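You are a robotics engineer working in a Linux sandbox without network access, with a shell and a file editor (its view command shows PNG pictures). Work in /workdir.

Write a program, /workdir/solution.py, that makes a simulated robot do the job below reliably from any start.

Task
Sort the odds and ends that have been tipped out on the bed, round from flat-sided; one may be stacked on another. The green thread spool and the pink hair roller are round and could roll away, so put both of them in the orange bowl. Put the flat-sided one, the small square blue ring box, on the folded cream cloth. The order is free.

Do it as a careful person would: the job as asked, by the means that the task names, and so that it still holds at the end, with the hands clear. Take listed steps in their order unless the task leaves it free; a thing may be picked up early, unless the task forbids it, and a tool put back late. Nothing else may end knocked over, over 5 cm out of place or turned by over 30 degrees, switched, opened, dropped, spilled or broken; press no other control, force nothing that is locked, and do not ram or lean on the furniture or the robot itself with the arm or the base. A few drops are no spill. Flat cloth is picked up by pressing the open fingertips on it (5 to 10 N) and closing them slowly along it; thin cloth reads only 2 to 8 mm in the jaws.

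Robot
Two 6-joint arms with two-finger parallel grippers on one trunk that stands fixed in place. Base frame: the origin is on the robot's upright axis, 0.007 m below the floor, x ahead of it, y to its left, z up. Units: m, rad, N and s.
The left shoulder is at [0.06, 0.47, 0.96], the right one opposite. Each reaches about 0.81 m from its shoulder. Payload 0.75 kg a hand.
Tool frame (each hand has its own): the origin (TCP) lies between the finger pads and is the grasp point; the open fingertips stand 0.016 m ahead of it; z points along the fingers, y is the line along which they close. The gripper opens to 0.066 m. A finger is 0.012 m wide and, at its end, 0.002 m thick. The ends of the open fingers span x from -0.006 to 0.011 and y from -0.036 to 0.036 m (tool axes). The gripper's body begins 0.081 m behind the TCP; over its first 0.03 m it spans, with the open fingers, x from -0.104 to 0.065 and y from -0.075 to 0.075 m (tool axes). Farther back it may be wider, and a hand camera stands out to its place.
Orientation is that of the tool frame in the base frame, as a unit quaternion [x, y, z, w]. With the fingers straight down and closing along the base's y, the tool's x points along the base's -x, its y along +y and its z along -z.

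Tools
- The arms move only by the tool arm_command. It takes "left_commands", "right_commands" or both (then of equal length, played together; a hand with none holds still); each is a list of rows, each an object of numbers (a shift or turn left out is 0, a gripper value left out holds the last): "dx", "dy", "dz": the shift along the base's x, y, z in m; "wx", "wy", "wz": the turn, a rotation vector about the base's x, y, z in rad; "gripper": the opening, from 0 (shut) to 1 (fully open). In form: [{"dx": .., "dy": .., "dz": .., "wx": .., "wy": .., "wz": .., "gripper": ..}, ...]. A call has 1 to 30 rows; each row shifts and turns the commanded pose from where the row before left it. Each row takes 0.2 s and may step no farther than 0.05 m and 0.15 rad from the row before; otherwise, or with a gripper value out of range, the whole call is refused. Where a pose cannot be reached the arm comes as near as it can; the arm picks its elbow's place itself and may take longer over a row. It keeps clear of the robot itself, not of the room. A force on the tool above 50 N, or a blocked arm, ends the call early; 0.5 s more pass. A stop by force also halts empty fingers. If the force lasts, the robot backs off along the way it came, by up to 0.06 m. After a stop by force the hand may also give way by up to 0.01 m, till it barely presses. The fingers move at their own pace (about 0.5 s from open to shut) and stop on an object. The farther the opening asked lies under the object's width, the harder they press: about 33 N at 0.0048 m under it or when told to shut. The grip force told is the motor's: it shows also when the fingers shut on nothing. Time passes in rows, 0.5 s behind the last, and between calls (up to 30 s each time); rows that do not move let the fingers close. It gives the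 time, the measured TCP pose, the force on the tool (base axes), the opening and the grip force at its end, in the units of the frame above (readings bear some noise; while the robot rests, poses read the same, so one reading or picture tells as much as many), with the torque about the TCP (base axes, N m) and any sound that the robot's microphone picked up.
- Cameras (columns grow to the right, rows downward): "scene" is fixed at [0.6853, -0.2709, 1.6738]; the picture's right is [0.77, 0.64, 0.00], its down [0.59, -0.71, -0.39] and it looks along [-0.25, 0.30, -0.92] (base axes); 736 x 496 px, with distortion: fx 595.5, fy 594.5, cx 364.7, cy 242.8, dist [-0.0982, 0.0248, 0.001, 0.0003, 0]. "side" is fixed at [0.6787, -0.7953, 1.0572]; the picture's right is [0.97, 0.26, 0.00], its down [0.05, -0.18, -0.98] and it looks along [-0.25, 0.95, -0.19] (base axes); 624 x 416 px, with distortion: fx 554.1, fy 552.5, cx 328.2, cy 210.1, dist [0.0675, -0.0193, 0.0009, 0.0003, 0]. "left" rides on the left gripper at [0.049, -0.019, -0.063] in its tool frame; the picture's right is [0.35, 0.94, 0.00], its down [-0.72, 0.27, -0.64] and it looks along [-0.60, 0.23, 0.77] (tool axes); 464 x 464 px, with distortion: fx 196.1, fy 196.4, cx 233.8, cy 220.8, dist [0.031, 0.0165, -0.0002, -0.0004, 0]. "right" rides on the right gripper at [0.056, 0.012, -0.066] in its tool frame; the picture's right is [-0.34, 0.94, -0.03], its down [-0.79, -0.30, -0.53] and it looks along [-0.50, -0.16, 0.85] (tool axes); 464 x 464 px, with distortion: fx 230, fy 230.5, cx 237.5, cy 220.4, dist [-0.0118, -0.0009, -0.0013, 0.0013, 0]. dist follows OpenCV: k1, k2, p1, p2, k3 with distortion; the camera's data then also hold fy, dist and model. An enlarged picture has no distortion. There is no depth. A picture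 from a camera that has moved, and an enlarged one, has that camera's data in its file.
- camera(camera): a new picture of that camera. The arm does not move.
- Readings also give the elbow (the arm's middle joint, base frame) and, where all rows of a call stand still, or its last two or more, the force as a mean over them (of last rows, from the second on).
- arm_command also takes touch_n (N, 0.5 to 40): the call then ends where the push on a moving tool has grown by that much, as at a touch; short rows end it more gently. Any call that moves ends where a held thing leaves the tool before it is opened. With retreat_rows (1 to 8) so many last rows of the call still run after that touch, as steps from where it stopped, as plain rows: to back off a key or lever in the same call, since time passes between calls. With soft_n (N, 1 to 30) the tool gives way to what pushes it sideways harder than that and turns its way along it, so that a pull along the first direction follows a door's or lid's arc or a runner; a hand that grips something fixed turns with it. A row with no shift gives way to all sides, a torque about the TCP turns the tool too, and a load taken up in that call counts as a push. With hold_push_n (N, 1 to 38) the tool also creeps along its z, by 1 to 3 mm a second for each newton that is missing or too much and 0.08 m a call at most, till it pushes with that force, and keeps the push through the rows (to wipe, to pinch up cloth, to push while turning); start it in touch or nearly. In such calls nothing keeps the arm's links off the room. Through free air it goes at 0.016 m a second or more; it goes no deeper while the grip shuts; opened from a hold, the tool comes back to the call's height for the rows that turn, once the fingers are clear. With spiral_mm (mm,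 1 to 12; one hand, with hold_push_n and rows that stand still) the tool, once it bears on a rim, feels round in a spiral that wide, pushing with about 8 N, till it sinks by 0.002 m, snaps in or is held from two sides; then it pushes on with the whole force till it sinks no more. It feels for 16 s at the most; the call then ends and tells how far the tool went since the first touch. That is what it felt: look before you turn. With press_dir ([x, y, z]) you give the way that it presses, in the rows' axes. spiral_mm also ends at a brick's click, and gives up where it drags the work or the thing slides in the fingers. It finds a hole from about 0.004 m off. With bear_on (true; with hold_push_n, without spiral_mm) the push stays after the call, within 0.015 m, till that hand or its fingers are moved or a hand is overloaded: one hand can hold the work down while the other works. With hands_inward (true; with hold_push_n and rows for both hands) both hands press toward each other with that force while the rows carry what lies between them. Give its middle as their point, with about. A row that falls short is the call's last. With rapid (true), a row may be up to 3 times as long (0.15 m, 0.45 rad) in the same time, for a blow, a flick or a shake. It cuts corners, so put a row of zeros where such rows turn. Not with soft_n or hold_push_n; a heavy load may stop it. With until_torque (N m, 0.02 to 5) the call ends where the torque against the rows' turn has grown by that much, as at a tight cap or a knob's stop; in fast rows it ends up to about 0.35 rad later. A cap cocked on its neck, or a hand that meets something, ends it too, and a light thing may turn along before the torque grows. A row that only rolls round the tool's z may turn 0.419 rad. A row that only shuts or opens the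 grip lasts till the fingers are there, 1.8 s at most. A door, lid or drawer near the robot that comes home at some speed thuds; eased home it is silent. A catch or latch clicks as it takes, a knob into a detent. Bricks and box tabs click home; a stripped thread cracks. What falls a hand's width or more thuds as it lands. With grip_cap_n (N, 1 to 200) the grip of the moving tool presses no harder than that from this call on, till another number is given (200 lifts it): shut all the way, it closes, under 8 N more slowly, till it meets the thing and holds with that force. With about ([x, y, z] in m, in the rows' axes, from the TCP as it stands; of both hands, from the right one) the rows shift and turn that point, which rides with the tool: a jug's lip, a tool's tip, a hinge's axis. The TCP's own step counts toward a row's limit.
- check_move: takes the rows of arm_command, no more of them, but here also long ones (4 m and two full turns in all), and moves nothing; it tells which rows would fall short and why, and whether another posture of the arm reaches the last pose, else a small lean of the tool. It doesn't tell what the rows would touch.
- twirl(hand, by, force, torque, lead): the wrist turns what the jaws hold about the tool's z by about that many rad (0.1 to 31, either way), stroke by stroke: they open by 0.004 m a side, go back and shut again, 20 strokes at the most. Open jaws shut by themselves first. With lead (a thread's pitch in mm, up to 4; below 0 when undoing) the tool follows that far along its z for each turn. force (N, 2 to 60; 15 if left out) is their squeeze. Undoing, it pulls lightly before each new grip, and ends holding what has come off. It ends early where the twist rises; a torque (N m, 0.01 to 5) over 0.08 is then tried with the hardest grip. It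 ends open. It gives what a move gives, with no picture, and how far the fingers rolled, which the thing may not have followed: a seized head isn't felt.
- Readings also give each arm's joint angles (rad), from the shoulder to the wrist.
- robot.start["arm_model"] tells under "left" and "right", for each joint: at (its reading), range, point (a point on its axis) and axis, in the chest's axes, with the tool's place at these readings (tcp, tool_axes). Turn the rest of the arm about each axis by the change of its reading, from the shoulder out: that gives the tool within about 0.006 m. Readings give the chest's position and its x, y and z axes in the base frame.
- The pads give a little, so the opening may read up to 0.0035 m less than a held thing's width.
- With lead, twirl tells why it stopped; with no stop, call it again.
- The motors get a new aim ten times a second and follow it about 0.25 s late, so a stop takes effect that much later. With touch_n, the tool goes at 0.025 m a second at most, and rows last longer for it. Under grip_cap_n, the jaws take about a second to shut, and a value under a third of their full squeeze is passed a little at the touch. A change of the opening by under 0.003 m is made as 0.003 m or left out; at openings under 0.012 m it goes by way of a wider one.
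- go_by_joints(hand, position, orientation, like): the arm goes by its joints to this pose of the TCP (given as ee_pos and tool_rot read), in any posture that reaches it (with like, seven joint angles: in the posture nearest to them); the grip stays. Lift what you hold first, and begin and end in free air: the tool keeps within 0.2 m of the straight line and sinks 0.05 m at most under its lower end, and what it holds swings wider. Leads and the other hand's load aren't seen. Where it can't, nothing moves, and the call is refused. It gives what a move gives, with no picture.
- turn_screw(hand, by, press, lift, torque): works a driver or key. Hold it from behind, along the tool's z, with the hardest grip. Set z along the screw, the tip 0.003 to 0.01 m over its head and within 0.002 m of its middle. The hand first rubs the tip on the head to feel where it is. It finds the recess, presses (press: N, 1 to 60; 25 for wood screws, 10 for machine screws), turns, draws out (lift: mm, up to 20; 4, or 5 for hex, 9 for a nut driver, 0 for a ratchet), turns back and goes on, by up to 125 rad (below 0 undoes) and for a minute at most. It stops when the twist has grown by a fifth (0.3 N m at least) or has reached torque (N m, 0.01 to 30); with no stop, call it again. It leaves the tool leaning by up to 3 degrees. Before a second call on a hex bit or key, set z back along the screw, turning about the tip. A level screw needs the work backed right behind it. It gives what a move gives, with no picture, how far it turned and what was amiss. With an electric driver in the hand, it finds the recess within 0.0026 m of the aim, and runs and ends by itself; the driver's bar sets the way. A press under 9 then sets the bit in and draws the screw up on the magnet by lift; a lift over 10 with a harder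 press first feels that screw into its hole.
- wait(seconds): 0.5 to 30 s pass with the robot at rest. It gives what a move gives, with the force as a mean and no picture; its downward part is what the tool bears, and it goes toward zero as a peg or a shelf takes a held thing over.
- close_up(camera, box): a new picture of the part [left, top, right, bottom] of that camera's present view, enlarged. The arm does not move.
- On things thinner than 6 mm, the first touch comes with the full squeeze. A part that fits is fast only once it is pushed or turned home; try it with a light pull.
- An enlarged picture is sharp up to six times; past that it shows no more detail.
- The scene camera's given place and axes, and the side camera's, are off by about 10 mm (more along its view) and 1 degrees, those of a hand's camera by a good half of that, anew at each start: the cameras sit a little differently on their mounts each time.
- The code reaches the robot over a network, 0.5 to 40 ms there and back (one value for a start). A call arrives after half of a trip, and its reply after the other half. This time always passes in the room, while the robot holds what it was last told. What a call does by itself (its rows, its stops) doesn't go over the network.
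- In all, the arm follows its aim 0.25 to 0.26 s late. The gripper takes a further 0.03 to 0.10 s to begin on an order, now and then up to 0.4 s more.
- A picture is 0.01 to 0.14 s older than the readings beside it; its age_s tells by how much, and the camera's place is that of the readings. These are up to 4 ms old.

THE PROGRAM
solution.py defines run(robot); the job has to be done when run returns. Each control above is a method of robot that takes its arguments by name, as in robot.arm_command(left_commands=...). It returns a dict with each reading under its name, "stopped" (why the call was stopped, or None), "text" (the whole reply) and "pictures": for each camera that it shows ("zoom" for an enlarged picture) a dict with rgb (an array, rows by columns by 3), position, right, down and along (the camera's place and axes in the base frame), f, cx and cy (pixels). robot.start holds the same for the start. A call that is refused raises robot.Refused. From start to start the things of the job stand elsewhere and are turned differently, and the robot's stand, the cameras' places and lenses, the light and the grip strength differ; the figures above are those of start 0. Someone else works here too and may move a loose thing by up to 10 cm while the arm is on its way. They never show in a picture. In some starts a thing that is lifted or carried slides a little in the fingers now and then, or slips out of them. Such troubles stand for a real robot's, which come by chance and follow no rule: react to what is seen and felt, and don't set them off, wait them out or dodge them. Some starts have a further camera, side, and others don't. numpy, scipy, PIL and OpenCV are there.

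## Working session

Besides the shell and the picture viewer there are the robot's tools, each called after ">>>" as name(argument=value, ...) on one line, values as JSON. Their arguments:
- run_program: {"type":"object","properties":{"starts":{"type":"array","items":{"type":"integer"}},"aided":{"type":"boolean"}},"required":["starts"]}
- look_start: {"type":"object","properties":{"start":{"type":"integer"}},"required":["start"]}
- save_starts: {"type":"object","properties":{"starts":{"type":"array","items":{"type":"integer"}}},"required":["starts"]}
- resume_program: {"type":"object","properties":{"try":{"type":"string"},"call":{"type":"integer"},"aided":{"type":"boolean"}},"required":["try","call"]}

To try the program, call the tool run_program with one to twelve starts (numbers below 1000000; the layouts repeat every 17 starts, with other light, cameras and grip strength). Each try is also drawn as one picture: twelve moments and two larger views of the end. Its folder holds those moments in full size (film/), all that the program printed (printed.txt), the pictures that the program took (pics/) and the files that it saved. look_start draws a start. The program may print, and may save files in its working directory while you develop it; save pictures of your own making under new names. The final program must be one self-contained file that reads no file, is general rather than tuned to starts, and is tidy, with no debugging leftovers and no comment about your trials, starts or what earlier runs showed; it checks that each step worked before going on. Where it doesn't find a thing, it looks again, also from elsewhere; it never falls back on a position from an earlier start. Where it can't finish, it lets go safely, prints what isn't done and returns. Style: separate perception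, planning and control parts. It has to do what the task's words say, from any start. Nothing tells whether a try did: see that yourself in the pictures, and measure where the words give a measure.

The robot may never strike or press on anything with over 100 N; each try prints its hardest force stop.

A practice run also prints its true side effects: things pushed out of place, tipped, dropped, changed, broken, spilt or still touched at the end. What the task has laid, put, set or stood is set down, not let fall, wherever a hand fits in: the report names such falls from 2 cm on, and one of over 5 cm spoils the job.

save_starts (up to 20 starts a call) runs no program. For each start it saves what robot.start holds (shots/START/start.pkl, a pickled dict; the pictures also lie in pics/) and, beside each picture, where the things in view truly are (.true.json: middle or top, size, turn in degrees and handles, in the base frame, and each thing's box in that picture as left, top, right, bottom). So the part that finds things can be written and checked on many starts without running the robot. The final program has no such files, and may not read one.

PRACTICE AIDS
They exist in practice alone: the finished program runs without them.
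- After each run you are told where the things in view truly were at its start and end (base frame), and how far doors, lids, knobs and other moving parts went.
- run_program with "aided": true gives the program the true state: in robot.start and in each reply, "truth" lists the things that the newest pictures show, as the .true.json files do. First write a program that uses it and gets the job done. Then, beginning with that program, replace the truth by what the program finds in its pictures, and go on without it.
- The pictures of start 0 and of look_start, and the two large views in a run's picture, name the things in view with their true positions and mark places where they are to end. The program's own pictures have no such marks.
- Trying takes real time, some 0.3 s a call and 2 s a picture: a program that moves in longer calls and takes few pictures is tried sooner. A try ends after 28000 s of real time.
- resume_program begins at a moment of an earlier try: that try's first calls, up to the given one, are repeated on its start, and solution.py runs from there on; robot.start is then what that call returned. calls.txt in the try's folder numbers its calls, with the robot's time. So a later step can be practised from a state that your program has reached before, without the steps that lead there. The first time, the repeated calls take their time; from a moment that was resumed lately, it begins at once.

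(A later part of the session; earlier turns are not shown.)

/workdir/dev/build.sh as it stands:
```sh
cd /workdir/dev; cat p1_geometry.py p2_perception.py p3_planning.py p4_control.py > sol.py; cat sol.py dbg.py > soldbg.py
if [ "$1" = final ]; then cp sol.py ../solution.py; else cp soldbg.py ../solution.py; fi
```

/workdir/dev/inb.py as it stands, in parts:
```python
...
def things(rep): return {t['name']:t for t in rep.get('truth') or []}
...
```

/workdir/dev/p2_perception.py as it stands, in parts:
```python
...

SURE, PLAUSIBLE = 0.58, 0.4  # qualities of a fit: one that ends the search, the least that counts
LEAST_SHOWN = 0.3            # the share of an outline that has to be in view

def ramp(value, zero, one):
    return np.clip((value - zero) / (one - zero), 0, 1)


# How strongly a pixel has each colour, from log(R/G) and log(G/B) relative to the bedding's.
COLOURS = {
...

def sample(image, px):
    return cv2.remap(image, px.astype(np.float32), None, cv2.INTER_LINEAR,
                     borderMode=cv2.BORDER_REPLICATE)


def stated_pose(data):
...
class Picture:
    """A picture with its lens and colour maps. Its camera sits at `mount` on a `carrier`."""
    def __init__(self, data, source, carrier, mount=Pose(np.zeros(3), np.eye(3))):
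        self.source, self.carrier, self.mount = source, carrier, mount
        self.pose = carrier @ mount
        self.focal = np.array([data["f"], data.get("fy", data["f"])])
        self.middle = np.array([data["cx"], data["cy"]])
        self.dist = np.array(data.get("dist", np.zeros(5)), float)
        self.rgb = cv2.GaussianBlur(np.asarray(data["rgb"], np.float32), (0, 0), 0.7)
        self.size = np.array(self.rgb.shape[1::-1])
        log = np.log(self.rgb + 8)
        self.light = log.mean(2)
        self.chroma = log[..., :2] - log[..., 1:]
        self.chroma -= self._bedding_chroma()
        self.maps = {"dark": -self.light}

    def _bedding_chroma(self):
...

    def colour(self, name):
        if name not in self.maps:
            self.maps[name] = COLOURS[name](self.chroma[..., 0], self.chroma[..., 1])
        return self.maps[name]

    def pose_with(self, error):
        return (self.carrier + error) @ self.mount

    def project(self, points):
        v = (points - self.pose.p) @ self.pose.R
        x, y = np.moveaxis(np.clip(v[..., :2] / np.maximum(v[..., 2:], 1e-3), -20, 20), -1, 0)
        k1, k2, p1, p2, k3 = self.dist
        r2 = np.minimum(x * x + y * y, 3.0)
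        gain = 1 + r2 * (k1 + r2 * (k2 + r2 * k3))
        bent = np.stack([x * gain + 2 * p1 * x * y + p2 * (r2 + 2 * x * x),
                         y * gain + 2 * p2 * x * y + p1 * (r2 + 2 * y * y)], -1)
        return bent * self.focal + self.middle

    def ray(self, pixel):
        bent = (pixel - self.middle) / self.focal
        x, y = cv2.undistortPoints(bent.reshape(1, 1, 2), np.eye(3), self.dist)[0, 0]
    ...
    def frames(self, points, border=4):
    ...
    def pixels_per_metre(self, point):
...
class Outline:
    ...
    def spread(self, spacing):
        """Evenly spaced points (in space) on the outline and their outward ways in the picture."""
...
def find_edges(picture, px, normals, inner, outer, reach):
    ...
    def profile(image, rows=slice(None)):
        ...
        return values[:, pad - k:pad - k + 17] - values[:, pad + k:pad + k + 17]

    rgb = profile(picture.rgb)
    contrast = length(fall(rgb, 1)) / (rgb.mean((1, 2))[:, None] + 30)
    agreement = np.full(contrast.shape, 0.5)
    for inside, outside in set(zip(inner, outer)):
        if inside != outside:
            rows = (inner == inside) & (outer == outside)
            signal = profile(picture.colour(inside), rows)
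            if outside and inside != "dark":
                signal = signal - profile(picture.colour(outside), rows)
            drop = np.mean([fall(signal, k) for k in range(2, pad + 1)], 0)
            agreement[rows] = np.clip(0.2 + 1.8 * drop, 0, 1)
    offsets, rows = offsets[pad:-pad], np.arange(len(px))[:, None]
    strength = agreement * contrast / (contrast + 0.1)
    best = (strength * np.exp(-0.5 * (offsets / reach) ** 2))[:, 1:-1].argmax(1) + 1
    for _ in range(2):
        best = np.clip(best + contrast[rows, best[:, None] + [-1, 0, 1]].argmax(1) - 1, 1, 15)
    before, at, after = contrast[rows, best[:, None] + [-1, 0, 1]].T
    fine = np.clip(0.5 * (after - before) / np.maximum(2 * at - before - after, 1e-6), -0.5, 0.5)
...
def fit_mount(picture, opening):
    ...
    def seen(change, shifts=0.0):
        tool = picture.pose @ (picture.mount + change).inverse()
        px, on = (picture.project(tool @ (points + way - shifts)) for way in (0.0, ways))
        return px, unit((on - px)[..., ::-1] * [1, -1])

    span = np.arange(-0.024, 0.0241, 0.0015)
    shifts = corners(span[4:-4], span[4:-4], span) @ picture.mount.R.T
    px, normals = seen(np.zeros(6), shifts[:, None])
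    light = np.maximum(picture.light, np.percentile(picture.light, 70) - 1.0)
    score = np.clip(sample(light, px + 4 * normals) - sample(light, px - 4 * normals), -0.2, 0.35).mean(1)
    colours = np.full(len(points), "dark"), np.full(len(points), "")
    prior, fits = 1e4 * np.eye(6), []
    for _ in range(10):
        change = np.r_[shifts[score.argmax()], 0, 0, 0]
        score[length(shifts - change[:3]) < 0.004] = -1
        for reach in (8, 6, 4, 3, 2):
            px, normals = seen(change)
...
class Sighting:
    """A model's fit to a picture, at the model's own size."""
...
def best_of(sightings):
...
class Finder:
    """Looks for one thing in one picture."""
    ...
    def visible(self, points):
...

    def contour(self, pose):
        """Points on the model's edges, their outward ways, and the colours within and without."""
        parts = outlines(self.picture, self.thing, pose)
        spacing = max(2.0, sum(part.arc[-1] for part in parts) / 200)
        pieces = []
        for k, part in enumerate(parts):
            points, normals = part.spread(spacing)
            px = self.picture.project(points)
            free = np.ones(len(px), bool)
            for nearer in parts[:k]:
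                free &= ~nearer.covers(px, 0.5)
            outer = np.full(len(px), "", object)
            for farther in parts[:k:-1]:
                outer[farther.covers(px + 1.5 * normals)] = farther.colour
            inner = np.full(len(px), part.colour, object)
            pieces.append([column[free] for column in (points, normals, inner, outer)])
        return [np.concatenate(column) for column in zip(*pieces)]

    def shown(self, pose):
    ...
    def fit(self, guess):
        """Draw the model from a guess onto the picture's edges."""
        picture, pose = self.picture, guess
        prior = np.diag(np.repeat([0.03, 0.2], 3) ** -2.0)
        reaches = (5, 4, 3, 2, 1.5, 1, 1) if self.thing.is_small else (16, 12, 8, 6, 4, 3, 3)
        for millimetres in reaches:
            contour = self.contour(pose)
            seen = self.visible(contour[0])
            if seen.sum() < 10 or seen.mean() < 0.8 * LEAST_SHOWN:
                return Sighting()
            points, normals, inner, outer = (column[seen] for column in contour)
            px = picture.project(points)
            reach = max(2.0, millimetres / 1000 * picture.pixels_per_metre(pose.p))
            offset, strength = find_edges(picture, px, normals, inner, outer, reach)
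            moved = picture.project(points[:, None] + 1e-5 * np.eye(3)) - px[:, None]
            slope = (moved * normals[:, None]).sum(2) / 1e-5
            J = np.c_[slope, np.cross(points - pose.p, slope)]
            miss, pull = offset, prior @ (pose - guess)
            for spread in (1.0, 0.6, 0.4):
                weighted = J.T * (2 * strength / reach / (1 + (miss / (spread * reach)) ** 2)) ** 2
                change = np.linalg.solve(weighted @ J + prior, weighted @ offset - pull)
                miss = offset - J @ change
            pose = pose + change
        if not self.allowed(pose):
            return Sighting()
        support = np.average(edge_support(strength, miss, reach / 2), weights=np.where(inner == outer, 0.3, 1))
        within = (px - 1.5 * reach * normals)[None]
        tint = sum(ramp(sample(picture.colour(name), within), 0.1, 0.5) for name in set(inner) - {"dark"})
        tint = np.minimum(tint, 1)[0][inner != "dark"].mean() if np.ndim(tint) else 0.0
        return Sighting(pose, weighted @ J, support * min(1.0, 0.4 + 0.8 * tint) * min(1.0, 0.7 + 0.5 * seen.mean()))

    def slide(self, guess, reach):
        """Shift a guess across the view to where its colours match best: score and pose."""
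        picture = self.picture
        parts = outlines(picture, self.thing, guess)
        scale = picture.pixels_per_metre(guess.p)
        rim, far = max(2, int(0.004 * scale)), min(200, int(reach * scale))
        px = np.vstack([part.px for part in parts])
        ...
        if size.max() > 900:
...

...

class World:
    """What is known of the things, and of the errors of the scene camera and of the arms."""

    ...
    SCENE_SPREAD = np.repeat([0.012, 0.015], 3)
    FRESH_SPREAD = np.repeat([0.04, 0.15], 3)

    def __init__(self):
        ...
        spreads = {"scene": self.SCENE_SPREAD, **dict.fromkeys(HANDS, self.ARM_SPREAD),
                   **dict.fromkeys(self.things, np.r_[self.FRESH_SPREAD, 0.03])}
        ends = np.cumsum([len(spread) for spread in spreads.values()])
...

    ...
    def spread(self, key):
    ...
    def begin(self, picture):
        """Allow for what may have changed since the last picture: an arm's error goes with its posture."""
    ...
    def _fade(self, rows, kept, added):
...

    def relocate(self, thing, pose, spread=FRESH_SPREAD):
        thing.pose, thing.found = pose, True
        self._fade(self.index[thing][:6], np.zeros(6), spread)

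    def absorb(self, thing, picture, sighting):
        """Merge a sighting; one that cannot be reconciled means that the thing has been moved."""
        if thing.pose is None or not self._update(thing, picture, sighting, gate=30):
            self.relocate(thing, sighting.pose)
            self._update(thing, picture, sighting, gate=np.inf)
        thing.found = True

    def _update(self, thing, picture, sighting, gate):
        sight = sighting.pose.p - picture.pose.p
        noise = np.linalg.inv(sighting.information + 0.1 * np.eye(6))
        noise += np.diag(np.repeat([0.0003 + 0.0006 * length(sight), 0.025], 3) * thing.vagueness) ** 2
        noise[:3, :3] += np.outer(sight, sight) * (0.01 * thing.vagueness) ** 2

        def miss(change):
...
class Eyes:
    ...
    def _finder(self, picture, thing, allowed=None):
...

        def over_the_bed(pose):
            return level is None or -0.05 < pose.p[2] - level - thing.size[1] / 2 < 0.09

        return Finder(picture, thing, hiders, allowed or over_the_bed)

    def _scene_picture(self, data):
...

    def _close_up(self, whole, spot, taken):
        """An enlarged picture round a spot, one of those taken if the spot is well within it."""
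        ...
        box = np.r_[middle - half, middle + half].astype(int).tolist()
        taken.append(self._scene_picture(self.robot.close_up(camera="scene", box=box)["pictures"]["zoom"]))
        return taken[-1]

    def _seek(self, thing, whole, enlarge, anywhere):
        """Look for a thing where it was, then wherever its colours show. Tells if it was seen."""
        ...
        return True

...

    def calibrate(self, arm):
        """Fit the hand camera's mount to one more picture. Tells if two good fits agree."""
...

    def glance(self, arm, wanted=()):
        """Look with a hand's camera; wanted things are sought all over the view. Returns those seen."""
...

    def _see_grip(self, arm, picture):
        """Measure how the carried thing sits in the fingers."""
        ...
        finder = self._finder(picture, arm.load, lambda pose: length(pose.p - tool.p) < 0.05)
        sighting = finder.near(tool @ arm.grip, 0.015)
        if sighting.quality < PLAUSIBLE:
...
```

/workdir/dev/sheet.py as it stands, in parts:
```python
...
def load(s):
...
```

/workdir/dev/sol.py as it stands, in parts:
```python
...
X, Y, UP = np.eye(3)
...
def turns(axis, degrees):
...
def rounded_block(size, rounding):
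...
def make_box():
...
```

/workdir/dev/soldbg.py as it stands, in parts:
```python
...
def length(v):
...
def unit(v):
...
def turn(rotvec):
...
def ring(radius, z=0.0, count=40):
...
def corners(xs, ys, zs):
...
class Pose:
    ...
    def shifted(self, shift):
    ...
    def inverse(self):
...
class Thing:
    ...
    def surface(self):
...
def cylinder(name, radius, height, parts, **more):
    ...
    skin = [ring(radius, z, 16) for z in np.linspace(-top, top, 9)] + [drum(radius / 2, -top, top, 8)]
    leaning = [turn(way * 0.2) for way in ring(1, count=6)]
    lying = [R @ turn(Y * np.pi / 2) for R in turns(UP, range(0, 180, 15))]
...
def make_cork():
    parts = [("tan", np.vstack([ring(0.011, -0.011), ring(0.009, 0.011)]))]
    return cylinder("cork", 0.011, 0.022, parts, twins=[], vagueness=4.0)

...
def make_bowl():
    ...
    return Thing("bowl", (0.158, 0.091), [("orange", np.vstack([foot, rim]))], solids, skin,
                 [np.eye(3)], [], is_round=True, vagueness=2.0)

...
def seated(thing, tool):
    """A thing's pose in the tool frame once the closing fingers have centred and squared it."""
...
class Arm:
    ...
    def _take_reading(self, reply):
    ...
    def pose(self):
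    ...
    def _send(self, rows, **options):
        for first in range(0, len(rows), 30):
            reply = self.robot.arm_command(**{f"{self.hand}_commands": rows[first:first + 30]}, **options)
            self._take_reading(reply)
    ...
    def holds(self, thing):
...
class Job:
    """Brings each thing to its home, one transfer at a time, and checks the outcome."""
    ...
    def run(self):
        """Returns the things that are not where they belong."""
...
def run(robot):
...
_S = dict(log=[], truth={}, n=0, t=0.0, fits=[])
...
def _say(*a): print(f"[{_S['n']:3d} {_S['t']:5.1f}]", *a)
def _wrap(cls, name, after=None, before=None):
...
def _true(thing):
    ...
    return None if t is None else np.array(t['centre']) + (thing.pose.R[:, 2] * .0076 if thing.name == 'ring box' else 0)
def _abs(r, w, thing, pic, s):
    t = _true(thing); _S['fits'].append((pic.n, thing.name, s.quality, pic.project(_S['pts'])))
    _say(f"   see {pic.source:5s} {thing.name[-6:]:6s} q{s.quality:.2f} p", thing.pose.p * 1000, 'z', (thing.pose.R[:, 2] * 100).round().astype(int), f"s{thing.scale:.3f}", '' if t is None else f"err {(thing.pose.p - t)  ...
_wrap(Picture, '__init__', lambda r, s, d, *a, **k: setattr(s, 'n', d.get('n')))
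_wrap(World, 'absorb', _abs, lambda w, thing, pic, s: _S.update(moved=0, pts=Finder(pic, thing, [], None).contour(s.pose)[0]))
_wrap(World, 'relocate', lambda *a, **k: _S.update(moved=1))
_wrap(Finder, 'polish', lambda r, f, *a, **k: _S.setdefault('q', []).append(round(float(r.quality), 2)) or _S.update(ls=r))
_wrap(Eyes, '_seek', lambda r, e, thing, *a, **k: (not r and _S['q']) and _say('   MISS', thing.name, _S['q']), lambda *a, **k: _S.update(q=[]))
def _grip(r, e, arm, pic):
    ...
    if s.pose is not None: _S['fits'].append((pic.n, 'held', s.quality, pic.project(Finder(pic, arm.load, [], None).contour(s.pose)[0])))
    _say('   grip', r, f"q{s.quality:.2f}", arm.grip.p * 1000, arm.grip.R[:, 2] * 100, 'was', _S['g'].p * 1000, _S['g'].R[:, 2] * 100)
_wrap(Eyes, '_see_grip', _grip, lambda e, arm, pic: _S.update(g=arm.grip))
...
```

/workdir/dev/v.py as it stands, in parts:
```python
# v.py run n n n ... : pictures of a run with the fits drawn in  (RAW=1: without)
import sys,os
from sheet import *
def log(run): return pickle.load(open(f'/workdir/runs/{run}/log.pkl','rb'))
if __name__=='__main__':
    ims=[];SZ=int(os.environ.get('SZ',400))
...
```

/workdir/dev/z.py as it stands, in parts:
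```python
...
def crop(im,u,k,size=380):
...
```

View /workdir/view/a.png

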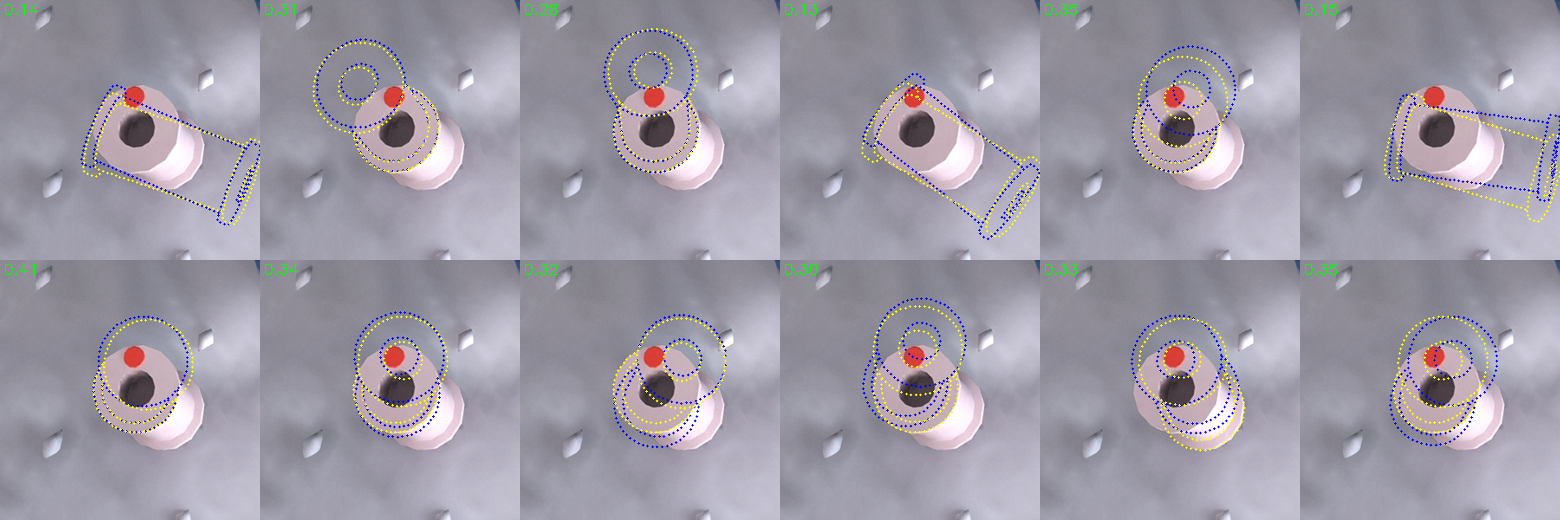

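```bash
cd /workdir/dev; mkdir -p old; cp p*.py old/; python - <<'E'
s=open('p2_perception.py').read()
def sub(a,b,new,incl=False):
    global s
    i=s.index(a);j=s.index(b,i) if b else len(s)
    s=s[:i]+new+s[j:]
def rep(a,b):
    global s
    assert s.count(a)==1,(a,s.count(a)); s=s.replace(a,b)
sub("SURE, PLAUSIBLE =","def ramp",'''PLAUSIBLE = 0.4    # the quality of a fit that confirms a thing where it is expected,
LIKELY = 0.5       # that shows it somewhere else,
SURE = 0.62        # and that ends the search for a better one
LEAST_SHOWN = 0.3  # the share of an outline that has to be in view


''')
sub("# How strongly a pixel","def sample",'''# How strongly a pixel has each colour, from its redness log(R/G), its yellowness log(G/B) and its
# log brightness, each relative to the bedding's.
COLOURS = {
    "orange": lambda r, y, b: ramp(r, 0.15, 0.45) * ramp(y, -0.03, 0.12),
    "blue": lambda r, y, b: ramp(r + y, -0.06, -0.35) * ramp(y, 0.05, -0.05),
    "green": lambda r, y, b: ramp(y - r, 0.15, 0.4) * ramp(r, 0.03, -0.12) * ramp(y, -0.03, 0.1),
    "cream": lambda r, y, b: (ramp(y - 0.5 * r, 0.02, 0.11) * ramp(abs(r - 0.05), 0.2, 0.1)
                              * ramp(y, 0.5, 0.3) * ramp(b, -1.3, -0.9)),
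    "tan": lambda r, y, b: ramp(y, 0.12, 0.33) * ramp(r, 0.02, 0.1) * ramp(r, 0.55, 0.42),
    "pink": lambda r, y, b: 2 * (ramp(r - 0.4 * y, 0.0, 0.18) * ramp(r, 0.4, 0.27) * ramp(y, 0.27, 0.15)
                                 + ramp(r - 2 * y, 0.35, 0.6)),
    "dark": lambda r, y, b: -b,
}
# The same in the orange light inside the bowl; there the brightness is relative to the bowl's.
BOWL_COLOURS = {
    "green": lambda r, y, b: ramp(y - r, 0.15, 0.4) * ramp(r, 0.25, 0.0),
    "cream": lambda r, y, b: ramp(b - r, -0.4, 0.5) * ramp(r, 0.75, 0.5) * ramp(r, -0.15, -0.05),
    "pink": lambda r, y, b: (ramp(b - r, -0.5, 0.4) * ramp(y, 0.35, 0.2) * ramp(r, -0.1, 0.0)
                             + ramp(r - 2 * y, 0.6, 0.9)),
    "tan": lambda r, y, b: 0 * r,
}


''')
rep('''        self.maps = {"dark": -self.light}
''','''        self.light -= np.percentile(self.light, 75)
        self.maps, self.bowl_mask, self.bowl_light = {}, None, 0.0
''')
sub("    def colour(self, name):","    def pose_with",'''    def colour(self, name):
        if name not in self.maps:
            self.maps[name] = COLOURS[name](self.chroma[..., 0], self.chroma[..., 1], self.light)
            if self.bowl_mask is not None and name in BOWL_COLOURS:
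                mask = self.bowl_mask
                self.maps[name][mask] = BOWL_COLOURS[name](*self.chroma[mask].T, self.light[mask] - self.bowl_light)
        return self.maps[name]

    def mark_bowl(self, points):
        """Note which pixels the bowl takes up, given points on it."""
        def hull(px):
            blank = np.zeros(self.light.shape, np.uint8)
            return cv2.fillConvexPoly(blank, cv2.convexHull(px.astype(np.int32)), 1) > 0

        orange = hull(self.project(points)) & (self.colour("orange") > 0.5)
        if orange.any():
            mask = hull(np.argwhere(orange)[:, ::-1])
            self.maps, self.bowl_mask, self.bowl_light = {}, mask, np.percentile(self.light[orange], 35)

''')
rep('''            if outside and inside != "dark":
                signal = signal - profile(picture.colour(outside), rows)
''','''''')
rep('''            signal = profile(picture.colour(inside), rows)
''','''            signal = profile(picture.parting(inside, outside), rows)
''')
rep('''    def mark_bowl(self''','''    def parting(self, inside, outside):
        """A map that falls across an edge from the one colour to the other, or to the background."""
        if not outside or inside == "dark":
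            return self.colour(inside)
        if (inside, outside) not in self.maps:
            self.maps[inside, outside] = self.colour(inside) - self.colour(outside)
        return self.maps[inside, outside]

    def mark_bowl(self''')
rep("np.percentile(picture.light, 70) - 1.0)","-1.05)")
rep("    def contour(self, pose):","    def contour(self, pose, count=200):")
rep("for part in parts) / 200)","for part in parts) / count)")
rep('''        picture, pose = self.picture, guess
        prior = np.diag(np.repeat([0.03, 0.2], 3) ** -2.0)
        reaches = (5, 4, 3, 2, 1.5, 1, 1) if self.thing.is_small else (16, 12, 8, 6, 4, 3, 3)
''','''        picture, thing, pose = self.picture, self.thing, guess
        tilt = 0.3 if thing.is_small else 0.06
        prior = np.diag(np.array([0.04, 0.04, 0.02, tilt, tilt, 0.3]) ** -2.0)
        reaches = (5, 4, 3, 2, 1.5, 1, 1) if thing.is_small else (14, 10, 8, 6, 4, 3, 3)
''')
rep('''            miss, pull = offset, prior @ (pose - guess)
''','''            miss, pull, trust = offset, prior @ (pose - guess), strength / reach / thing.vagueness
''')
rep("(2 * strength / reach / (1 + (miss","(trust / (1 + (miss")
rep('''        return Sighting(pose, weighted @ J, support * min(1.0, 0.4 + 0.8 * tint) * min(1.0, 0.7 + 0.5 * seen.mean()))
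''','''        quality = support * min(1.0, 0.3 + tint) * min(1.0, 0.7 + 0.5 * seen.mean())
        return Sighting(pose, weighted @ J, quality)
''')
sub("    def slide(self","class World",'''    def sweep(self, guess, reach):
        """Shift a guess over the bed to where its edges part the colours best: score and pose."""
        picture = self.picture
        points, normals, inner, outer = self.contour(guess, count=80)
        step = 0.002 if self.thing.is_small else 0.005
        span = np.arange(-(reach // step), reach // step + 1) * step
        shifts = corners(span, span, [0.0])
        across = normals * max(1.0, step * picture.pixels_per_metre(guess.p))
        score = np.zeros(len(shifts))
        for inside, outside in set(zip(inner, outer)):
            if inside != outside:
                rows = (inner == inside) & (outer == outside)
                px, parting = picture.project(points[rows] + shifts[:, None]), picture.parting(inside, outside)
                framed = ((px > 0) & (px < picture.size)).all(-1)
                for way in (0.8 * across[rows], 2 * across[rows]):
                    drop = sample(parting, px - way) - sample(parting, px + way)
                    score += (np.clip(drop, -0.2, 0.5) * framed).sum(1)
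        return score.max() / np.sum(inner != outer), guess.shifted(shifts[score.argmax()])

    def polish(self, best, twins=True):
        """Try the look-alike poses of a fit and poses close by."""
        def merit(sighting):
            upright = sighting.pose is not None and sighting.pose.R[2, 2] > 0.7
            return sighting.quality + 0.12 * upright + 0.025 * (sighting is best)

        if best.quality > 0.15 and twins:
            best = max([best] + [self.fit(Pose(best.pose.p, best.pose.R @ R)) for R in self.thing.twins], key=merit)
        for jolt in np.random.default_rng(0).normal(size=(8, 6)) * np.repeat([0.0025, 0.12], 3):
            if self.thing.is_small and 0.15 < best.quality < 0.75:
                best = max(best, self.fit(best.pose + jolt), key=merit)
        return best

    def near(self, expected, reach, twins=False):
        """The thing at or near the pose where it is expected."""
        eye = self.picture.pose.p
        guess = Pose(eye + (expected.p - eye) / self.thing.scale, expected.R)
        direct, swept = self.fit(guess), self.fit(self.sweep(guess, reach)[1])
        best = swept if swept.quality > direct.quality + 0.025 else direct
        return self.polish(best, twins or best.quality < SURE)

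    def at_spot(self, spot, levels):
        """The thing in any stance on the line of sight to a spot, resting on one of the levels."""
        eye, guesses = self.picture.pose.p, []
        for level in levels:
            for R in self.thing.stances:
                height = level + np.abs(self.thing.skin @ R[2]).max()
                middle = eye + (spot - eye) * (height - eye[2]) / (spot[2] - eye[2])
                guesses.append(self.sweep(Pose(middle, R), 0.02 + 0.2 * self.thing.size[0]))
        guesses.sort(key=lambda guess: -guess[0])
        return self.polish(best_of(self.fit(pose) for _, pose in guesses[:6]))

    def spots(self, level, count):
        """The places over the bed where the thing's colours stand out most."""
        cell, picture = 0.003, self.picture
        xs, ys = np.meshgrid(np.arange(0.15, 0.95, cell), np.arange(-0.8, 0.8, cell))
        grid = np.dstack([xs, ys, np.full(xs.shape, level + self.thing.size[1] / 2)])
        names = {colour for colour, _ in self.thing.parts[:2]} - {"dark", "tan"} or {"tan"}
        tint = np.minimum(sum(picture.colour(name) for name in names), 1.2) * ramp(picture.light, -2.2, -1.6)
        from_above = unit(grid - picture.pose.p)[..., 2] < -0.4
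        plan = sample(tint, picture.project(grid)) * (picture.frames(grid, 0) & from_above)
        plan = cv2.morphologyEx(plan, cv2.MORPH_OPEN, np.ones((3, 3)))
        sigma = 0.3 * self.thing.size[0] / cell
        response = cv2.GaussianBlur(plan, (0, 0), sigma) - 1.3 * cv2.GaussianBlur(plan, (0, 0), 2.5 * sigma)
        spots = []
        while len(spots) < count and response.max() > 0.05:
            spot = grid[np.unravel_index(response.argmax(), response.shape)]
            response[length(grid - spot) < 0.015 + 0.5 * self.thing.size[0]] = 0
            if self.visible(spot + ring(self.thing.size[0] / 2, count=8)).any():
                spots.append(spot)
        return spots


''')
sub("    def absorb(self","    def _update",'''    def absorb(self, thing, picture, sighting):
        """Merge a sighting, and tell if it counts. A good one that does not agree means a moved thing."""
        if sighting.quality < PLAUSIBLE:
            return False
        if thing.pose is None or not self._update(thing, picture, sighting, gate=20):
            if sighting.quality < LIKELY:
                return False
            self.relocate(thing, sighting.pose)
            self._update(thing, picture, sighting, gate=np.inf)
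        thing.found = True
        return True

''')
rep('''    def relocate(self, thing, pose, spread=FRESH_SPREAD):
        thing.pose, thing.found = pose, True
        self._fade(self.index[thing][:6], np.zeros(6), spread)
''','''    def relocate(self, thing, pose):
        tilt = 0.15 if thing.is_small else 0.08
        thing.pose = pose
        self._fade(self.index[thing][:6], np.zeros(6), np.array([0.04, 0.04, 0.03, tilt, tilt, 0.2]))
''')
rep("    FRESH_SPREAD = np.repeat([0.04, 0.15], 3)\n","    SIZE_SPREAD = 0.03\n")
rep("np.r_[self.FRESH_SPREAD, 0.03]","np.r_[np.ones(6), self.SIZE_SPREAD]")
sub("    def _seek(self","    def calibrate",'''    def _seek(self, thing, whole, enlarge, keenly):
        """Look for a thing where it was and, if keenly, wherever else its colours show.

        Tells if it was seen; None if its place is out of sight.
        """
        world, tries = self.world, []
        if thing.pose is not None and self._finder(whole, thing).shown(thing.pose) > LEAST_SHOWN:
            picture = enlarge(thing.pose.p)
            doubt = length(world.spread(whole.source)[3:]) * length(thing.pose.p - whole.pose.p)
            reach = 0.12 if keenly and not thing.is_small else min(0.02 + 1.5 * doubt, 0.08)
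            tries.append((self._finder(picture, thing).near(thing.pose, reach, twins=keenly), picture))
        elif thing.found:
            return None
        from_afar = whole.source == "scene"
        if keenly and (thing.is_small or from_afar or not thing.found):
            levels = self._levels(thing, from_afar)
            for spot in self._finder(whole, thing).spots(levels[0], 8 if thing.grip else 3):
                if not any(sighting.quality > SURE for sighting, _ in tries):
                    picture = enlarge(spot)
                    tries.append((self._finder(picture, thing).at_spot(spot, levels), picture))
        sighting, picture = max(tries, key=lambda t: t[0].quality, default=(Sighting(), None))
        return world.absorb(thing, picture, sighting)

    def _levels(self, thing, from_afar):
        """The heights on which a thing may rest."""
        bed = self.world.level(thing.pose and thing.pose.p)
        if bed is None:
            return self.arms["right"].model.shoulder[2] - np.array([0.25, 0.4, 0.1])
        return [bed, bed + self.world.box.size[1]] if thing.is_round and thing.grip and not from_afar else [bed]

    def _mark_bowl(self, picture):
        if self.world.bowl.found:
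            picture.pose = picture.pose_with(self.world.errors[picture.source])
            picture.mark_bowl(self.world.bowl.surface())
        return picture

    def survey(self):
        """Find every thing that is not in a hand anew with the scene camera."""
        whole = self._scene_picture(self.robot.camera(camera="scene")["pictures"]["scene"])
        self.world.begin(whole)
        taken = []
        for thing in self.world.things:
            def enlarge(spot):
                return self._close_up(whole, spot, taken) if thing.is_small else whole

            held = any(arm.load is thing for arm in self.arms.values())
            if not held and self._seek(thing, whole, enlarge, keenly=True) is False:
                thing.found = False
            if thing is self.world.bowl:
                self._mark_bowl(whole)

''')
rep('''        taken.append(self._scene_picture(self.robot.close_up(camera="scene", box=box)["pictures"]["zoom"]))
''','''        data = self.robot.close_up(camera="scene", box=box)["pictures"]["zoom"]
        taken.append(self._mark_bowl(self._scene_picture(data)))
''')
sub("    def glance(self","    def _see_grip",'''    def glance(self, arm, wanted):
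        """Look with a hand's camera, above all for one thing. Tells if that was seen."""
        data = self.robot.camera(camera=arm.hand)["pictures"][arm.hand]
        carrier = stated_pose(data) @ self.stated_mounts[arm.hand].inverse()
        picture = Picture(data, arm.hand, carrier, self.mounts[arm.hand])
        self.world.begin(picture)
        seen = {}
        for thing in self.world.things:
            if thing is not arm.load and (thing.found or thing is wanted):
                seen[thing] = self._seek(thing, picture, lambda spot: picture, keenly=thing is wanted)
            if thing is self.world.bowl:
                self._mark_bowl(picture)
        if arm.load:
            self._see_grip(arm, picture)
        return seen.get(wanted)

''')
sub("        sighting = finder.near(tool @ arm.grip",None,'''        sighting = finder.near(tool @ arm.grip, 0.012)
        if sighting.quality > LIKELY:
            eye = picture.pose.p
            arm.grip = tool.inverse() @ Pose(eye + (sighting.pose.p - eye) * arm.load.scale, sighting.pose.R)


''')
open('p2_perception.py','w').write(s)
s=open('p1_geometry.py').read()
rep("leaning = [turn(way * 0.2) for way in ring(1, count=6)]","leaning = [turn(way) for way in np.vstack([ring(0.2, count=6), ring(0.5, count=8), ring(0.9, count=12)])]")
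rep("twins=[], vagueness=4.0)","twins=[], vagueness=3.0)")
rep("is_round=True, vagueness=2.0)","is_round=True, vagueness=1.5)")
open('p1_geometry.py','w').write(s)
s=open('dbg.py').read()
sub("def _abs(","_wrap(Picture",'''def _abs(r, w, thing, pic, s):
    if s.pose is not None: _S['fits'].append((pic.n, thing.name, s.quality, pic.project(_S['pts'])))
    if not r: return
    t = _true(thing)
    _say(f"   see {pic.source:5s} {thing.name[-6:]:6s} q{s.quality:.2f} p", _mm(thing.pose.p), 'z', _mm(thing.pose.R[:, 2] / 10), f"s{thing.scale:.2f}", '' if t is None else f"err {_mm(thing.pose.p - t)}", 'MOVED' * _S.pop('moved', 0), 'BAD' * int(t is not None and length(thing.pose.p - t) > (.04 if w.spread('scene')[0] > .0105 else .018)))
def _mm(v): return ','.join(f"{x * 1000:.0f}" for x in v)
''')
rep("pts=Finder(pic, thing, [], None).contour(s.pose)[0])","pts=s.pose and Finder(pic, thing, [], None).contour(s.pose)[0])")
rep("""_say('   grip', r, f"q{s.quality:.2f}", arm.grip.p * 1000, arm.grip.R[:, 2] * 100, 'was', _S['g'].p * 1000, _S['g'].R[:, 2] * 100)""","""_say('   grip', f"q{s.quality:.2f}", _mm(arm.grip.p), _mm(arm.grip.R[:, 2] / 10), 'was', _mm(_S['g'].p), _mm(_S['g'].R[:, 2] / 10))""")
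open('dbg.py','w').write(s)
E
cat > rp.py <<'E'
# replay a logged run's pictures through the present perception
import sys,time
from v import *
import soldbg as S
from z import proj
def dec(p,n): return dict(p,rgb=cv2.imdecode(p['rgb'],1),n=n)
class Fake:
    Refused=RuntimeError
    def __init__(s,L): s.L=L;s.start=L[0][2];s.n=0
    def camera(s,camera): return {'pictures':{camera:dec(s.L[s.n][2]['pictures'][camera],s.n)}}
    def close_up(s,camera,box):
        p=dec(s.L[s.n][2]['pictures'][camera],-1);m=s.n+1;c=(np.array(box[:2])+box[2:])/2;best=[]
        while m<len(s.L) and s.L[m][0]=='close_up':
            b=np.array(s.L[m][1]['box']);best.append((np.max(np.abs(c-(b[:2]+b[2:])/2)/(b[2]-b[0])/[1.7,1]),m));m+=1
        if best and min(best)[0]<.3: m=min(best)[1];return {'pictures':{'zoom':dec(s.L[m][2]['pictures']['zoom'],m)}}
        k=3;im=cv2.resize(p['rgb'][box[1]:box[3],box[0]:box[2]],None,fx=k,fy=k,interpolation=cv2.INTER_CUBIC)
        return {'pictures':{'zoom':dict(p,rgb=im,f=p['f']*k,fy=p['fy']*k,cx=(p['cx']-box[0]+.5)*k-.5,cy=(p['cy']-box[1]+.5)*k-.5)}}
def replay(run,spans):
    L,_=log(run);F=Fake(L);j=S.Job(F);w=j.world
    for n,(name,kw,rep) in enumerate(L):
        F.n=S._S['n']=n
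        for t in rep.get('truth') or []: S._S['truth'][t['name']]=t
        if name=='arm_command':
            a=j.arms['left' if 'left_commands' in kw else 'right'];before=a.pose;a._take_reading(rep);g=kw[a.hand+'_commands'][-1].get('gripper')
            if g==0:
                t=min((t for t in j.homes if t.pose),key=lambda t:S.length(t.pose.p-a.pose.p))
                if a.holds(t): a.load,a.grip,t.found=t,S.seated(t,before),False
            elif a.load and (g or not a.holds(a.load)): w.relocate(a.load,before@a.grip);a.load=None
        if name!='camera': continue
        c=kw['camera']
        if c!='scene' and len(j.eyes.mount_fits[c])<2: j.eyes.calibrate(j.arms[c]);continue
        if not any(a<=n<=b for a,b in spans): continue
        if c=='scene': j.eyes.survey();continue
        a=j.arms[c];z=a.pose.R[:,2]
        j.eyes.glance(a,j.homes[a.load] if a.load else min((t for t in w.things[:5] if t.pose),key=lambda t:S.length(np.cross(t.pose.p-a.pose.p,z))+.02*(not t.is_small)))
    os.makedirs('/workdir/runs/rep'+run[3:],exist_ok=True);pickle.dump((L,S._S['fits']),open('/workdir/runs/rep'+run[3:]+'/log.pkl','wb'))
if __name__=='__main__':
    v=list(map(int,sys.argv[2:])) or [0,9999];replay(sys.argv[1],list(zip(v[::2],v[1::2])))
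E
sh build.sh; export OMP_NUM_THREADS=1; (python rp.py 005_start0 0 57 240 400 > /tmp/r0.txt 2>&1; python rp.py 005_start2 > /tmp/r2.txt 2>&1) & (python rp.py 005_start29 0 150 235 300 > /tmp/r29.txt 2>&1; python rp.py 005_start44 0 185 > /tmp/r44.txt 2>&1); wait; for s in 0 2 29 44; do echo == $s; grep -E "MISS|BAD|MOVED|Error|File" /tmp/r$s.txt | sed 's/  */ /g; s/ 0.0\]/]/' | cut -c1-120 | head -32; done
```

```text
== 0
[ 5] see scene bowl q0.65 p 607,-200,740 z 0,1,100 s1.00 err 0,13,0 MOVED 
[ 5] see scene spool q0.86 p 559,43,756 z -7,-1,100 s1.00 err 7,24,-29 MOVED 
[ 5] see scene ng box q0.80 p 559,40,718 z -11,0,99 s1.00 err 9,20,-19 MOVED 
[ 5] see scene cloth q0.52 p 592,229,703 z -0,-0,100 s1.00 err 15,17,-17 MOVED 
[ 5] see scene roller q0.79 p 556,-22,722 z 1,-10,100 s1.00 err 7,22,-22 MOVED 
[ 5] see scene cork q0.86 p 646,-54,706 z -4,-8,100 s1.00 MOVED 
[ 13] see right ng box q0.82 p 555,25,719 z -11,0,99 s1.00 err 5,5,-18 BAD
[ 17] MISS cloth [0.44]
[ 20] MISS cloth [0.48]
[ 23] see right cloth q0.57 p 576,225,702 z -4,0,100 s1.00 err -1,13,-18 BAD
[ 26] see right cloth q0.55 p 583,213,705 z -6,-0,100 s1.00 err 6,1,-15 MOVED 
[ 39] see right spool q0.63 p 594,-257,736 z -58,74,34 s0.99 err 14,-14,15 MOVED BAD
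[ 43] see scene spool q0.75 p 577,-233,705 z -8,-11,99 s0.99 err -3,10,-16 MOVED BAD
[ 43] see scene cloth q0.53 p 579,219,711 z -6,-0,100 s1.00 err 2,7,-9 MOVED 
[ 55] see right cloth q0.56 p 583,208,711 z -6,-0,100 s1.00 err 6,-4,-9 MOVED 
[242] see scene spool q0.93 p 574,-238,714 z 10,-5,99 s0.99 err -6,5,-7 MOVED 
[242] see scene cloth q0.55 p 580,214,716 z -6,-0,100 s1.00 err 3,2,-4 MOVED 
[250] see right spool q0.94 p 580,-238,716 z -23,-5,97 s0.99 err -0,5,-5 MOVED 
== 2
[ 5] see scene bowl q0.78 p 396,-356,743 z -1,-1,100 s1.00 err -27,12,1 MOVED 
[ 5] see scene spool q0.86 p 396,-133,760 z -6,1,100 s1.00 err -22,5,-27 MOVED 
[ 5] see scene ng box q0.77 p 396,-132,719 z -6,3,100 s1.00 err -22,6,-20 MOVED 
[ 5] see scene cloth q0.53 p 463,49,705 z -0,0,100 s1.00 err -15,2,-18 MOVED 
[ 5] see scene roller q0.81 p 446,-191,732 z 9,-20,98 s1.00 err -22,7,-15 MOVED 
[ 5] see scene cork q0.92 p 485,-246,709 z -4,3,100 s1.00 err -24,7,-9 MOVED 
[ 13] see right bowl q0.89 p 405,-362,738 z -1,-4,100 s1.00 err -18,6,-4 BAD
[ 13] MISS cork [0.0]
[ 41] see scene ng box q0.91 p 413,-135,740 z -12,-96,-26 s0.98 err -5,10,10 MOVED 
[ 47] see right ng box q0.68 p 413,-134,759 z -12,-97,-20 s0.98 err -5,12,29 BAD
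[ 49] see right ng box q0.76 p 418,-133,737 z -3,1,100 s0.99 err -1,5,-3 MOVED 
[ 70] see scene ng box q0.90 p 415,-139,732 z -12,-96,-24 s0.99 err -3,7,2 MOVED 
[ 82] see right ng box q0.89 p 419,-139,736 z -3,0,100 s0.99 err 0,-1,-4 MOVED 
[ 84] see right ng box q0.78 p 419,-146,744 z -8,8,99 s0.99 err 2,29,5 BAD
[ 87] see right ng box q0.79 p 418,-170,743 z -2,-0,100 s0.99 err -1,6,6 MOVED 
[ 91] see right ng box q0.87 p 418,-177,740 z 2,-3,100 s0.99 err -1,-1,2 MOVED 
[ 95] see right ng box q0.80 p 415,-174,740 z 0,-2,100 s0.99 err -4,2,3 MOVED 
[101] MISS cloth [0.39]
[103] MISS cloth [0.38]
[113] see scene ng box q0.96 p 468,39,735 z 6,-1,-100 s0.99 err -3,-2,2 MOVED 
== 29
[ 5] see scene bowl q0.68 p 495,-304,733 z -1,0,100 s1.00 err -3,17,5 MOVED 
[ 5] see scene spool q0.87 p 462,-70,756 z -8,-0,100 s1.00 err -9,14,-17 MOVED 
[ 5] see scene ng box q0.94 p 463,-69,712 z 13,-2,-99 s1.00 err -10,14,1 MOVED 
[ 5] see scene cloth q0.55 p 517,115,697 z 0,-0,100 s1.00 err -4,11,-12 MOVED 
[ 5] see scene roller q0.90 p 508,-210,696 z -56,82,-5 s1.00 err -6,14,-9 MOVED 
[ 5] MISS cork [0.26, 0.02]
[ 16] MISS cloth [0.49]
[ 16] see right roller q0.71 p 522,-219,684 z 56,-81,18 s1.00 err 8,5,-21 MOVED BAD
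[ 40] see right roller q0.75 p 519,-221,688 z 54,-83,13 s0.99 err 5,3,-17 BAD
[ 48] MISS bowl [0.0]
[ 52] see scene roller q0.90 p 511,-218,703 z -56,83,-7 s0.99 err -3,6,-2 MOVED 
[ 52] MISS cork [0.25]
[ 64] MISS cloth [0.4]
[ 84] MISS cork [0.26, 0.0]
[ 90] see right roller q0.68 p 506,-215,701 z 59,-81,9 s0.99 err -8,9,-4 MOVED 
[102] MISS cork [0.25, 0.0]
[147] see scene cork q0.82 p 568,-156,704 z 2,5,100 s1.00 err -2,5,-1 MOVED 
[237] see scene ng box q0.83 p 467,-78,712 z -21,3,98 s1.00 err -3,5,-14 MOVED 
[251] see right ng box q0.79 p 488,-104,717 z -9,-9,99 s0.99 err -3,3,-8 MOVED 
[256] see right ng box q0.77 p 489,-108,722 z 0,-5,100 s1.00 err -3,-1,-3 MOVED 
[278] see right ng box q0.88 p 491,-39,727 z -98,2,-18 s1.00 err -4,5,-3 MOVED 
[282] see scene ng box q0.86 p 497,-39,734 z -98,4,-20 s1.00 err 1,6,4 MOVED 
[294] see left ng box q0.83 p 490,-43,726 z 98,-2,21 s1.00 err -20,2,-7 MOVED BAD
[296] see left ng box q0.76 p 493,-39,725 z 97,-4,23 s1.00 err -17,6,-8 BAD
[298] see left ng box q0.73 p 493,-39,726 z 97,-3,22 s0.99 err -17,6,-7 BAD
== 44
[ 5] see scene bowl q0.77 p 624,-73,743 z -0,-2,100 s1.00 err 18,-9,8 MOVED 
[ 5] see scene spool q0.87 p 453,89,766 z -8,-3,100 s1.00 err 16,-3,-14 MOVED 
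[ 5] see scene ng box q0.80 p 456,88,726 z -8,-3,100 s1.00 err 19,-5,-6 MOVED 
[ 5] see scene cloth q0.57 p 371,260,709 z -0,-0,100 s1.00 err 23,-5,-7 MOVED 
[ 5] see scene roller q0.83 p 489,-2,730 z 1,-11,99 s1.00 err 19,-5,-6 MOVED 
[ 5] see scene cork q0.93 p 595,83,712 z -3,-3,100 s1.00 err 21,-6,-0 MOVED BAD
[ 14] see right spool q0.79 p 450,91,766 z -8,-3,100 s1.00 err 13,-1,-14 BAD
[ 18] see right cloth q0.63 p 363,267,713 z -0,-1,100 s1.00 err 15,2,-3 MOVED 
[ 21] see right cloth q0.65 p 357,264,709 z 0,-0,100 s1.00 err 9,-1,-7 MOVED 
[156] see left ng box q0.72 p 472,81,732 z 3,-10,99 s1.00 err -2,7,2 MOVED 
[159] see left ng box q0.79 p 474,81,731 z -0,-6,100 s1.00 err 0,6,0 MOVED 
```

```bash
cd /workdir/dev; cat > cm3.py <<'E'
from v import *
from z import crop
import sol as S
ims=[]
for run,n in (('005_start2',43),('005_start2',82),('005_start0',47),('005_start29',6)):
    L,F=log(run);p=list(L[n][2]['pictures'].values())[0];d=dict(p,rgb=cv2.imdecode(p['rgb'],1));P=S.Picture(d,'scene',S.stated_pose(d))
    px=[f[3] for f in F if f[0]==n and f[1]=='ring box'][0];u=(px.min(0)+px.max(0))/2;k=np.ptp(px,axis=0).max()*.62
    x=crop(d['rgb'],u,k)
    for v in (px-u)*190/k+190: cv2.circle(x,tuple(v.round().astype(int).tolist()),1,(255,255,0),-1)
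    ims+=[x,crop((np.dstack([P.colour('tan'),P.colour('cream'),P.colour('blue')])*255).astype(np.uint8),u,k)]
grid(ims,4,'a.png')
E
python cm3.py
```

```text
(no output)
```

View /workdir/view/a.png

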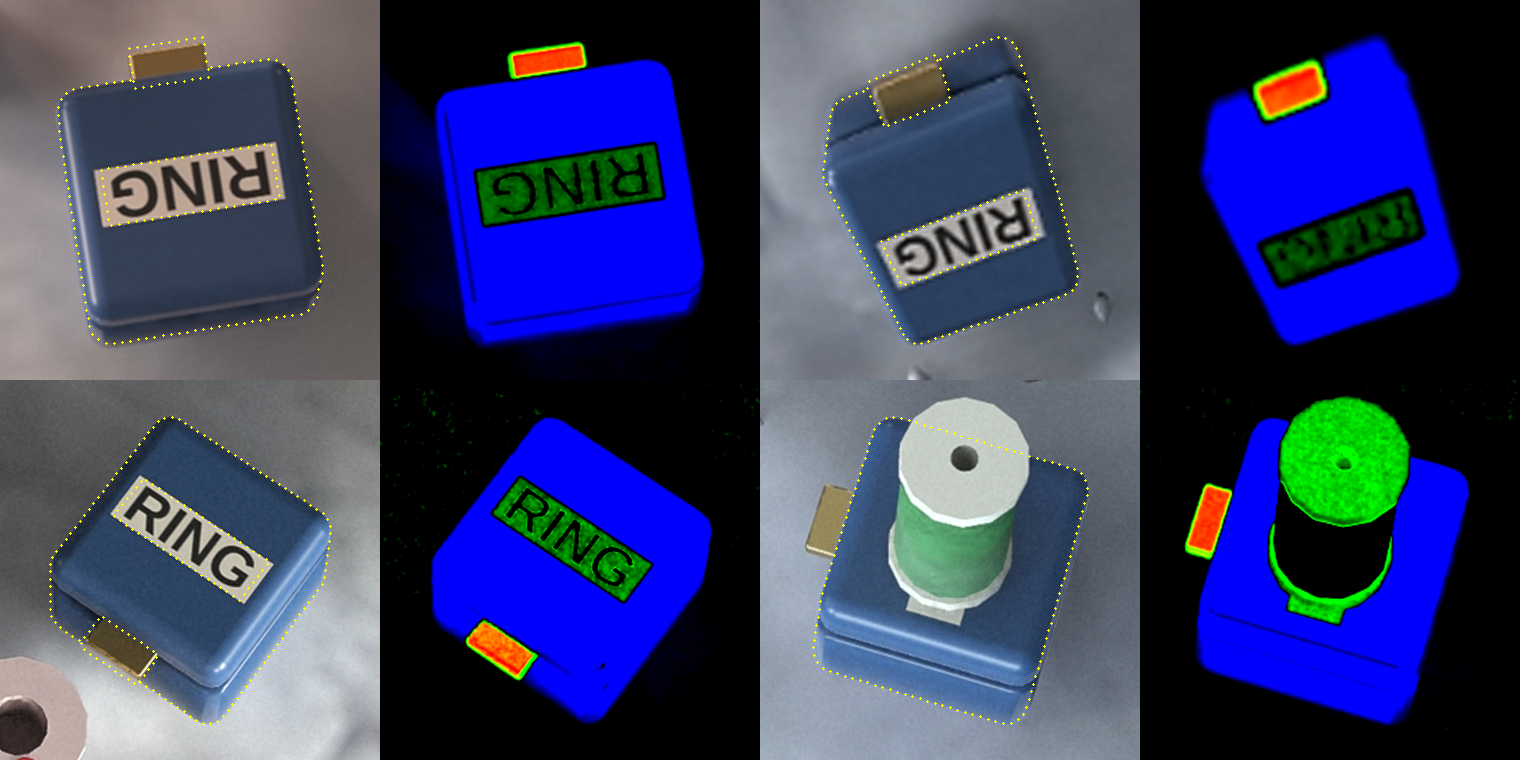

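```bash
cd /workdir/dev; cat > ed.py <<'E'
class Ed:
    def __init__(e,f): e.f=f;e.s=open(f).read()
    def __enter__(e): return e
    def __exit__(e,t,*a):
        if t is None: open(e.f,'w').write(e.s)
    def sub(e,a,b,new):
        i=e.s.index(a);j=e.s.index(b,i) if b else len(e.s);e.s=e.s[:i]+new+e.s[j:]
    def rep(e,a,b):
        assert e.s.count(a)==1,(a,e.s.count(a));e.s=e.s.replace(a,b)
E
python - <<'E'
from ed import Ed
with Ed('p2_perception.py') as e:
    e.rep("miss, pull, trust = offset, prior @ (pose - guess), strength / reach / thing.vagueness","miss, pull, trust = offset, prior @ (pose - guess), 2 * strength / reach")
    e.rep("tilt = 0.3 if thing.is_small else 0.06","tilt = 0.25 if thing.is_small else 0.1")
    e.rep("return Sighting(pose, weighted @ J, quality)","return Sighting(pose, weighted @ J / (2 * thing.vagueness) ** 2, quality)")
    e.rep('''        def over_the_bed(pose):
            return level is None or -0.05 < pose.p[2] - level - thing.size[1] / 2 < 0.09
''','''        def on_the_bed(pose):
            resting = level is None or -0.05 < pose.p[2] - level - thing.size[1] / 2 < 0.09
            return resting and (thing.is_small or pose.R[2, 2] > 0.95)
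''')
    e.rep("allowed or over_the_bed","allowed or on_the_bed")
E
sh build.sh; cat > dims2.py <<'E'
from v import *
import sol as S
from sol import *
items=[]
for run,ns in (('005_start2',(43,82,93,95)),('005_start0',(47,292,295)),('005_start29',(54,250)),('005_start44',(46,118,120,123))):
    L,F=log(run)
    for n in ns:
        while not [f for f in F if f[0]==n and f[1]=='ring box']: n+=1
        p=list(L[n][2]['pictures'].values())[0];d=dict(p,rgb=cv2.imdecode(p['rgb'],1));P=Picture(d,'scene',stated_pose(d))
        px=[f[3] for f in F if f[0]==n and f[1]=='ring box'][0];r=P.ray((px.min(0)+px.max(0))/2);spot=P.pose.p+r*(.732-P.pose.p[2])/r[2]
        b=make_box();b.twins=turns(UP,[90,180,270]);s=Finder(P,b,[],lambda p:True).at_spot(spot,[.69,.705,.72]);print(run,n,round(s.quality,2))
        if s.quality>.55: items.append((P,s.pose))
def mk(v):
    v=v/1000;b=make_box();b.parts=[("blue",rounded_block(v[:3],v[3])),("tan",corners([-v[4],v[4]],[-v[5],-v[1]/2],[v[6],v[7]])),("cream",corners([-v[8],v[8]],[-v[9],v[9]],[v[2]/2+.0003]))];return b
def sc(v):
    b=mk(v);return np.mean([Finder(P,b,[],lambda p:True).fit(p).quality for P,p in items])
v=np.array([50,50.5,40,5,8,33,6.5,10.5,20,6.2]);best=sc(v);print(best)
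for st in (1,.5,.25):
    for i in range(10):
        for sg in (1,-1):
            while True:
                w=v.copy();w[i]+=sg*st;q=sc(w)
                if q>best+.001: v,best=w,q
                else: break
    print(v,best)
E
time python dims2.py
```

```text
005_start2 43 0.76
005_start2 82 0.89
005_start2 93 0.79
005_start2 95 0.8
005_start0 47 0.83
005_start0 292 0.79
005_start0 295 0.74
005_start29 54 0.84
005_start29 251 0.76
005_start44 46 0.84
005_start44 118 0.84
005_start44 120 0.71
005_start44 123 0.74
0.8084888465095657
[51.  51.5 43.   5.   8.  33.   6.5 10.5 20.   6.2] 0.8484943220169734
[51.5 51.5 43.5  5.   8.  33.   6.5 10.5 20.   6.2] 0.8650488941725194
[51.5  51.5  43.5   5.    8.   33.    6.5  10.5  19.75  6.45] 0.8770295007147269
real	0m19.192s
user	0m19.099s
sys	0m0.252s
```

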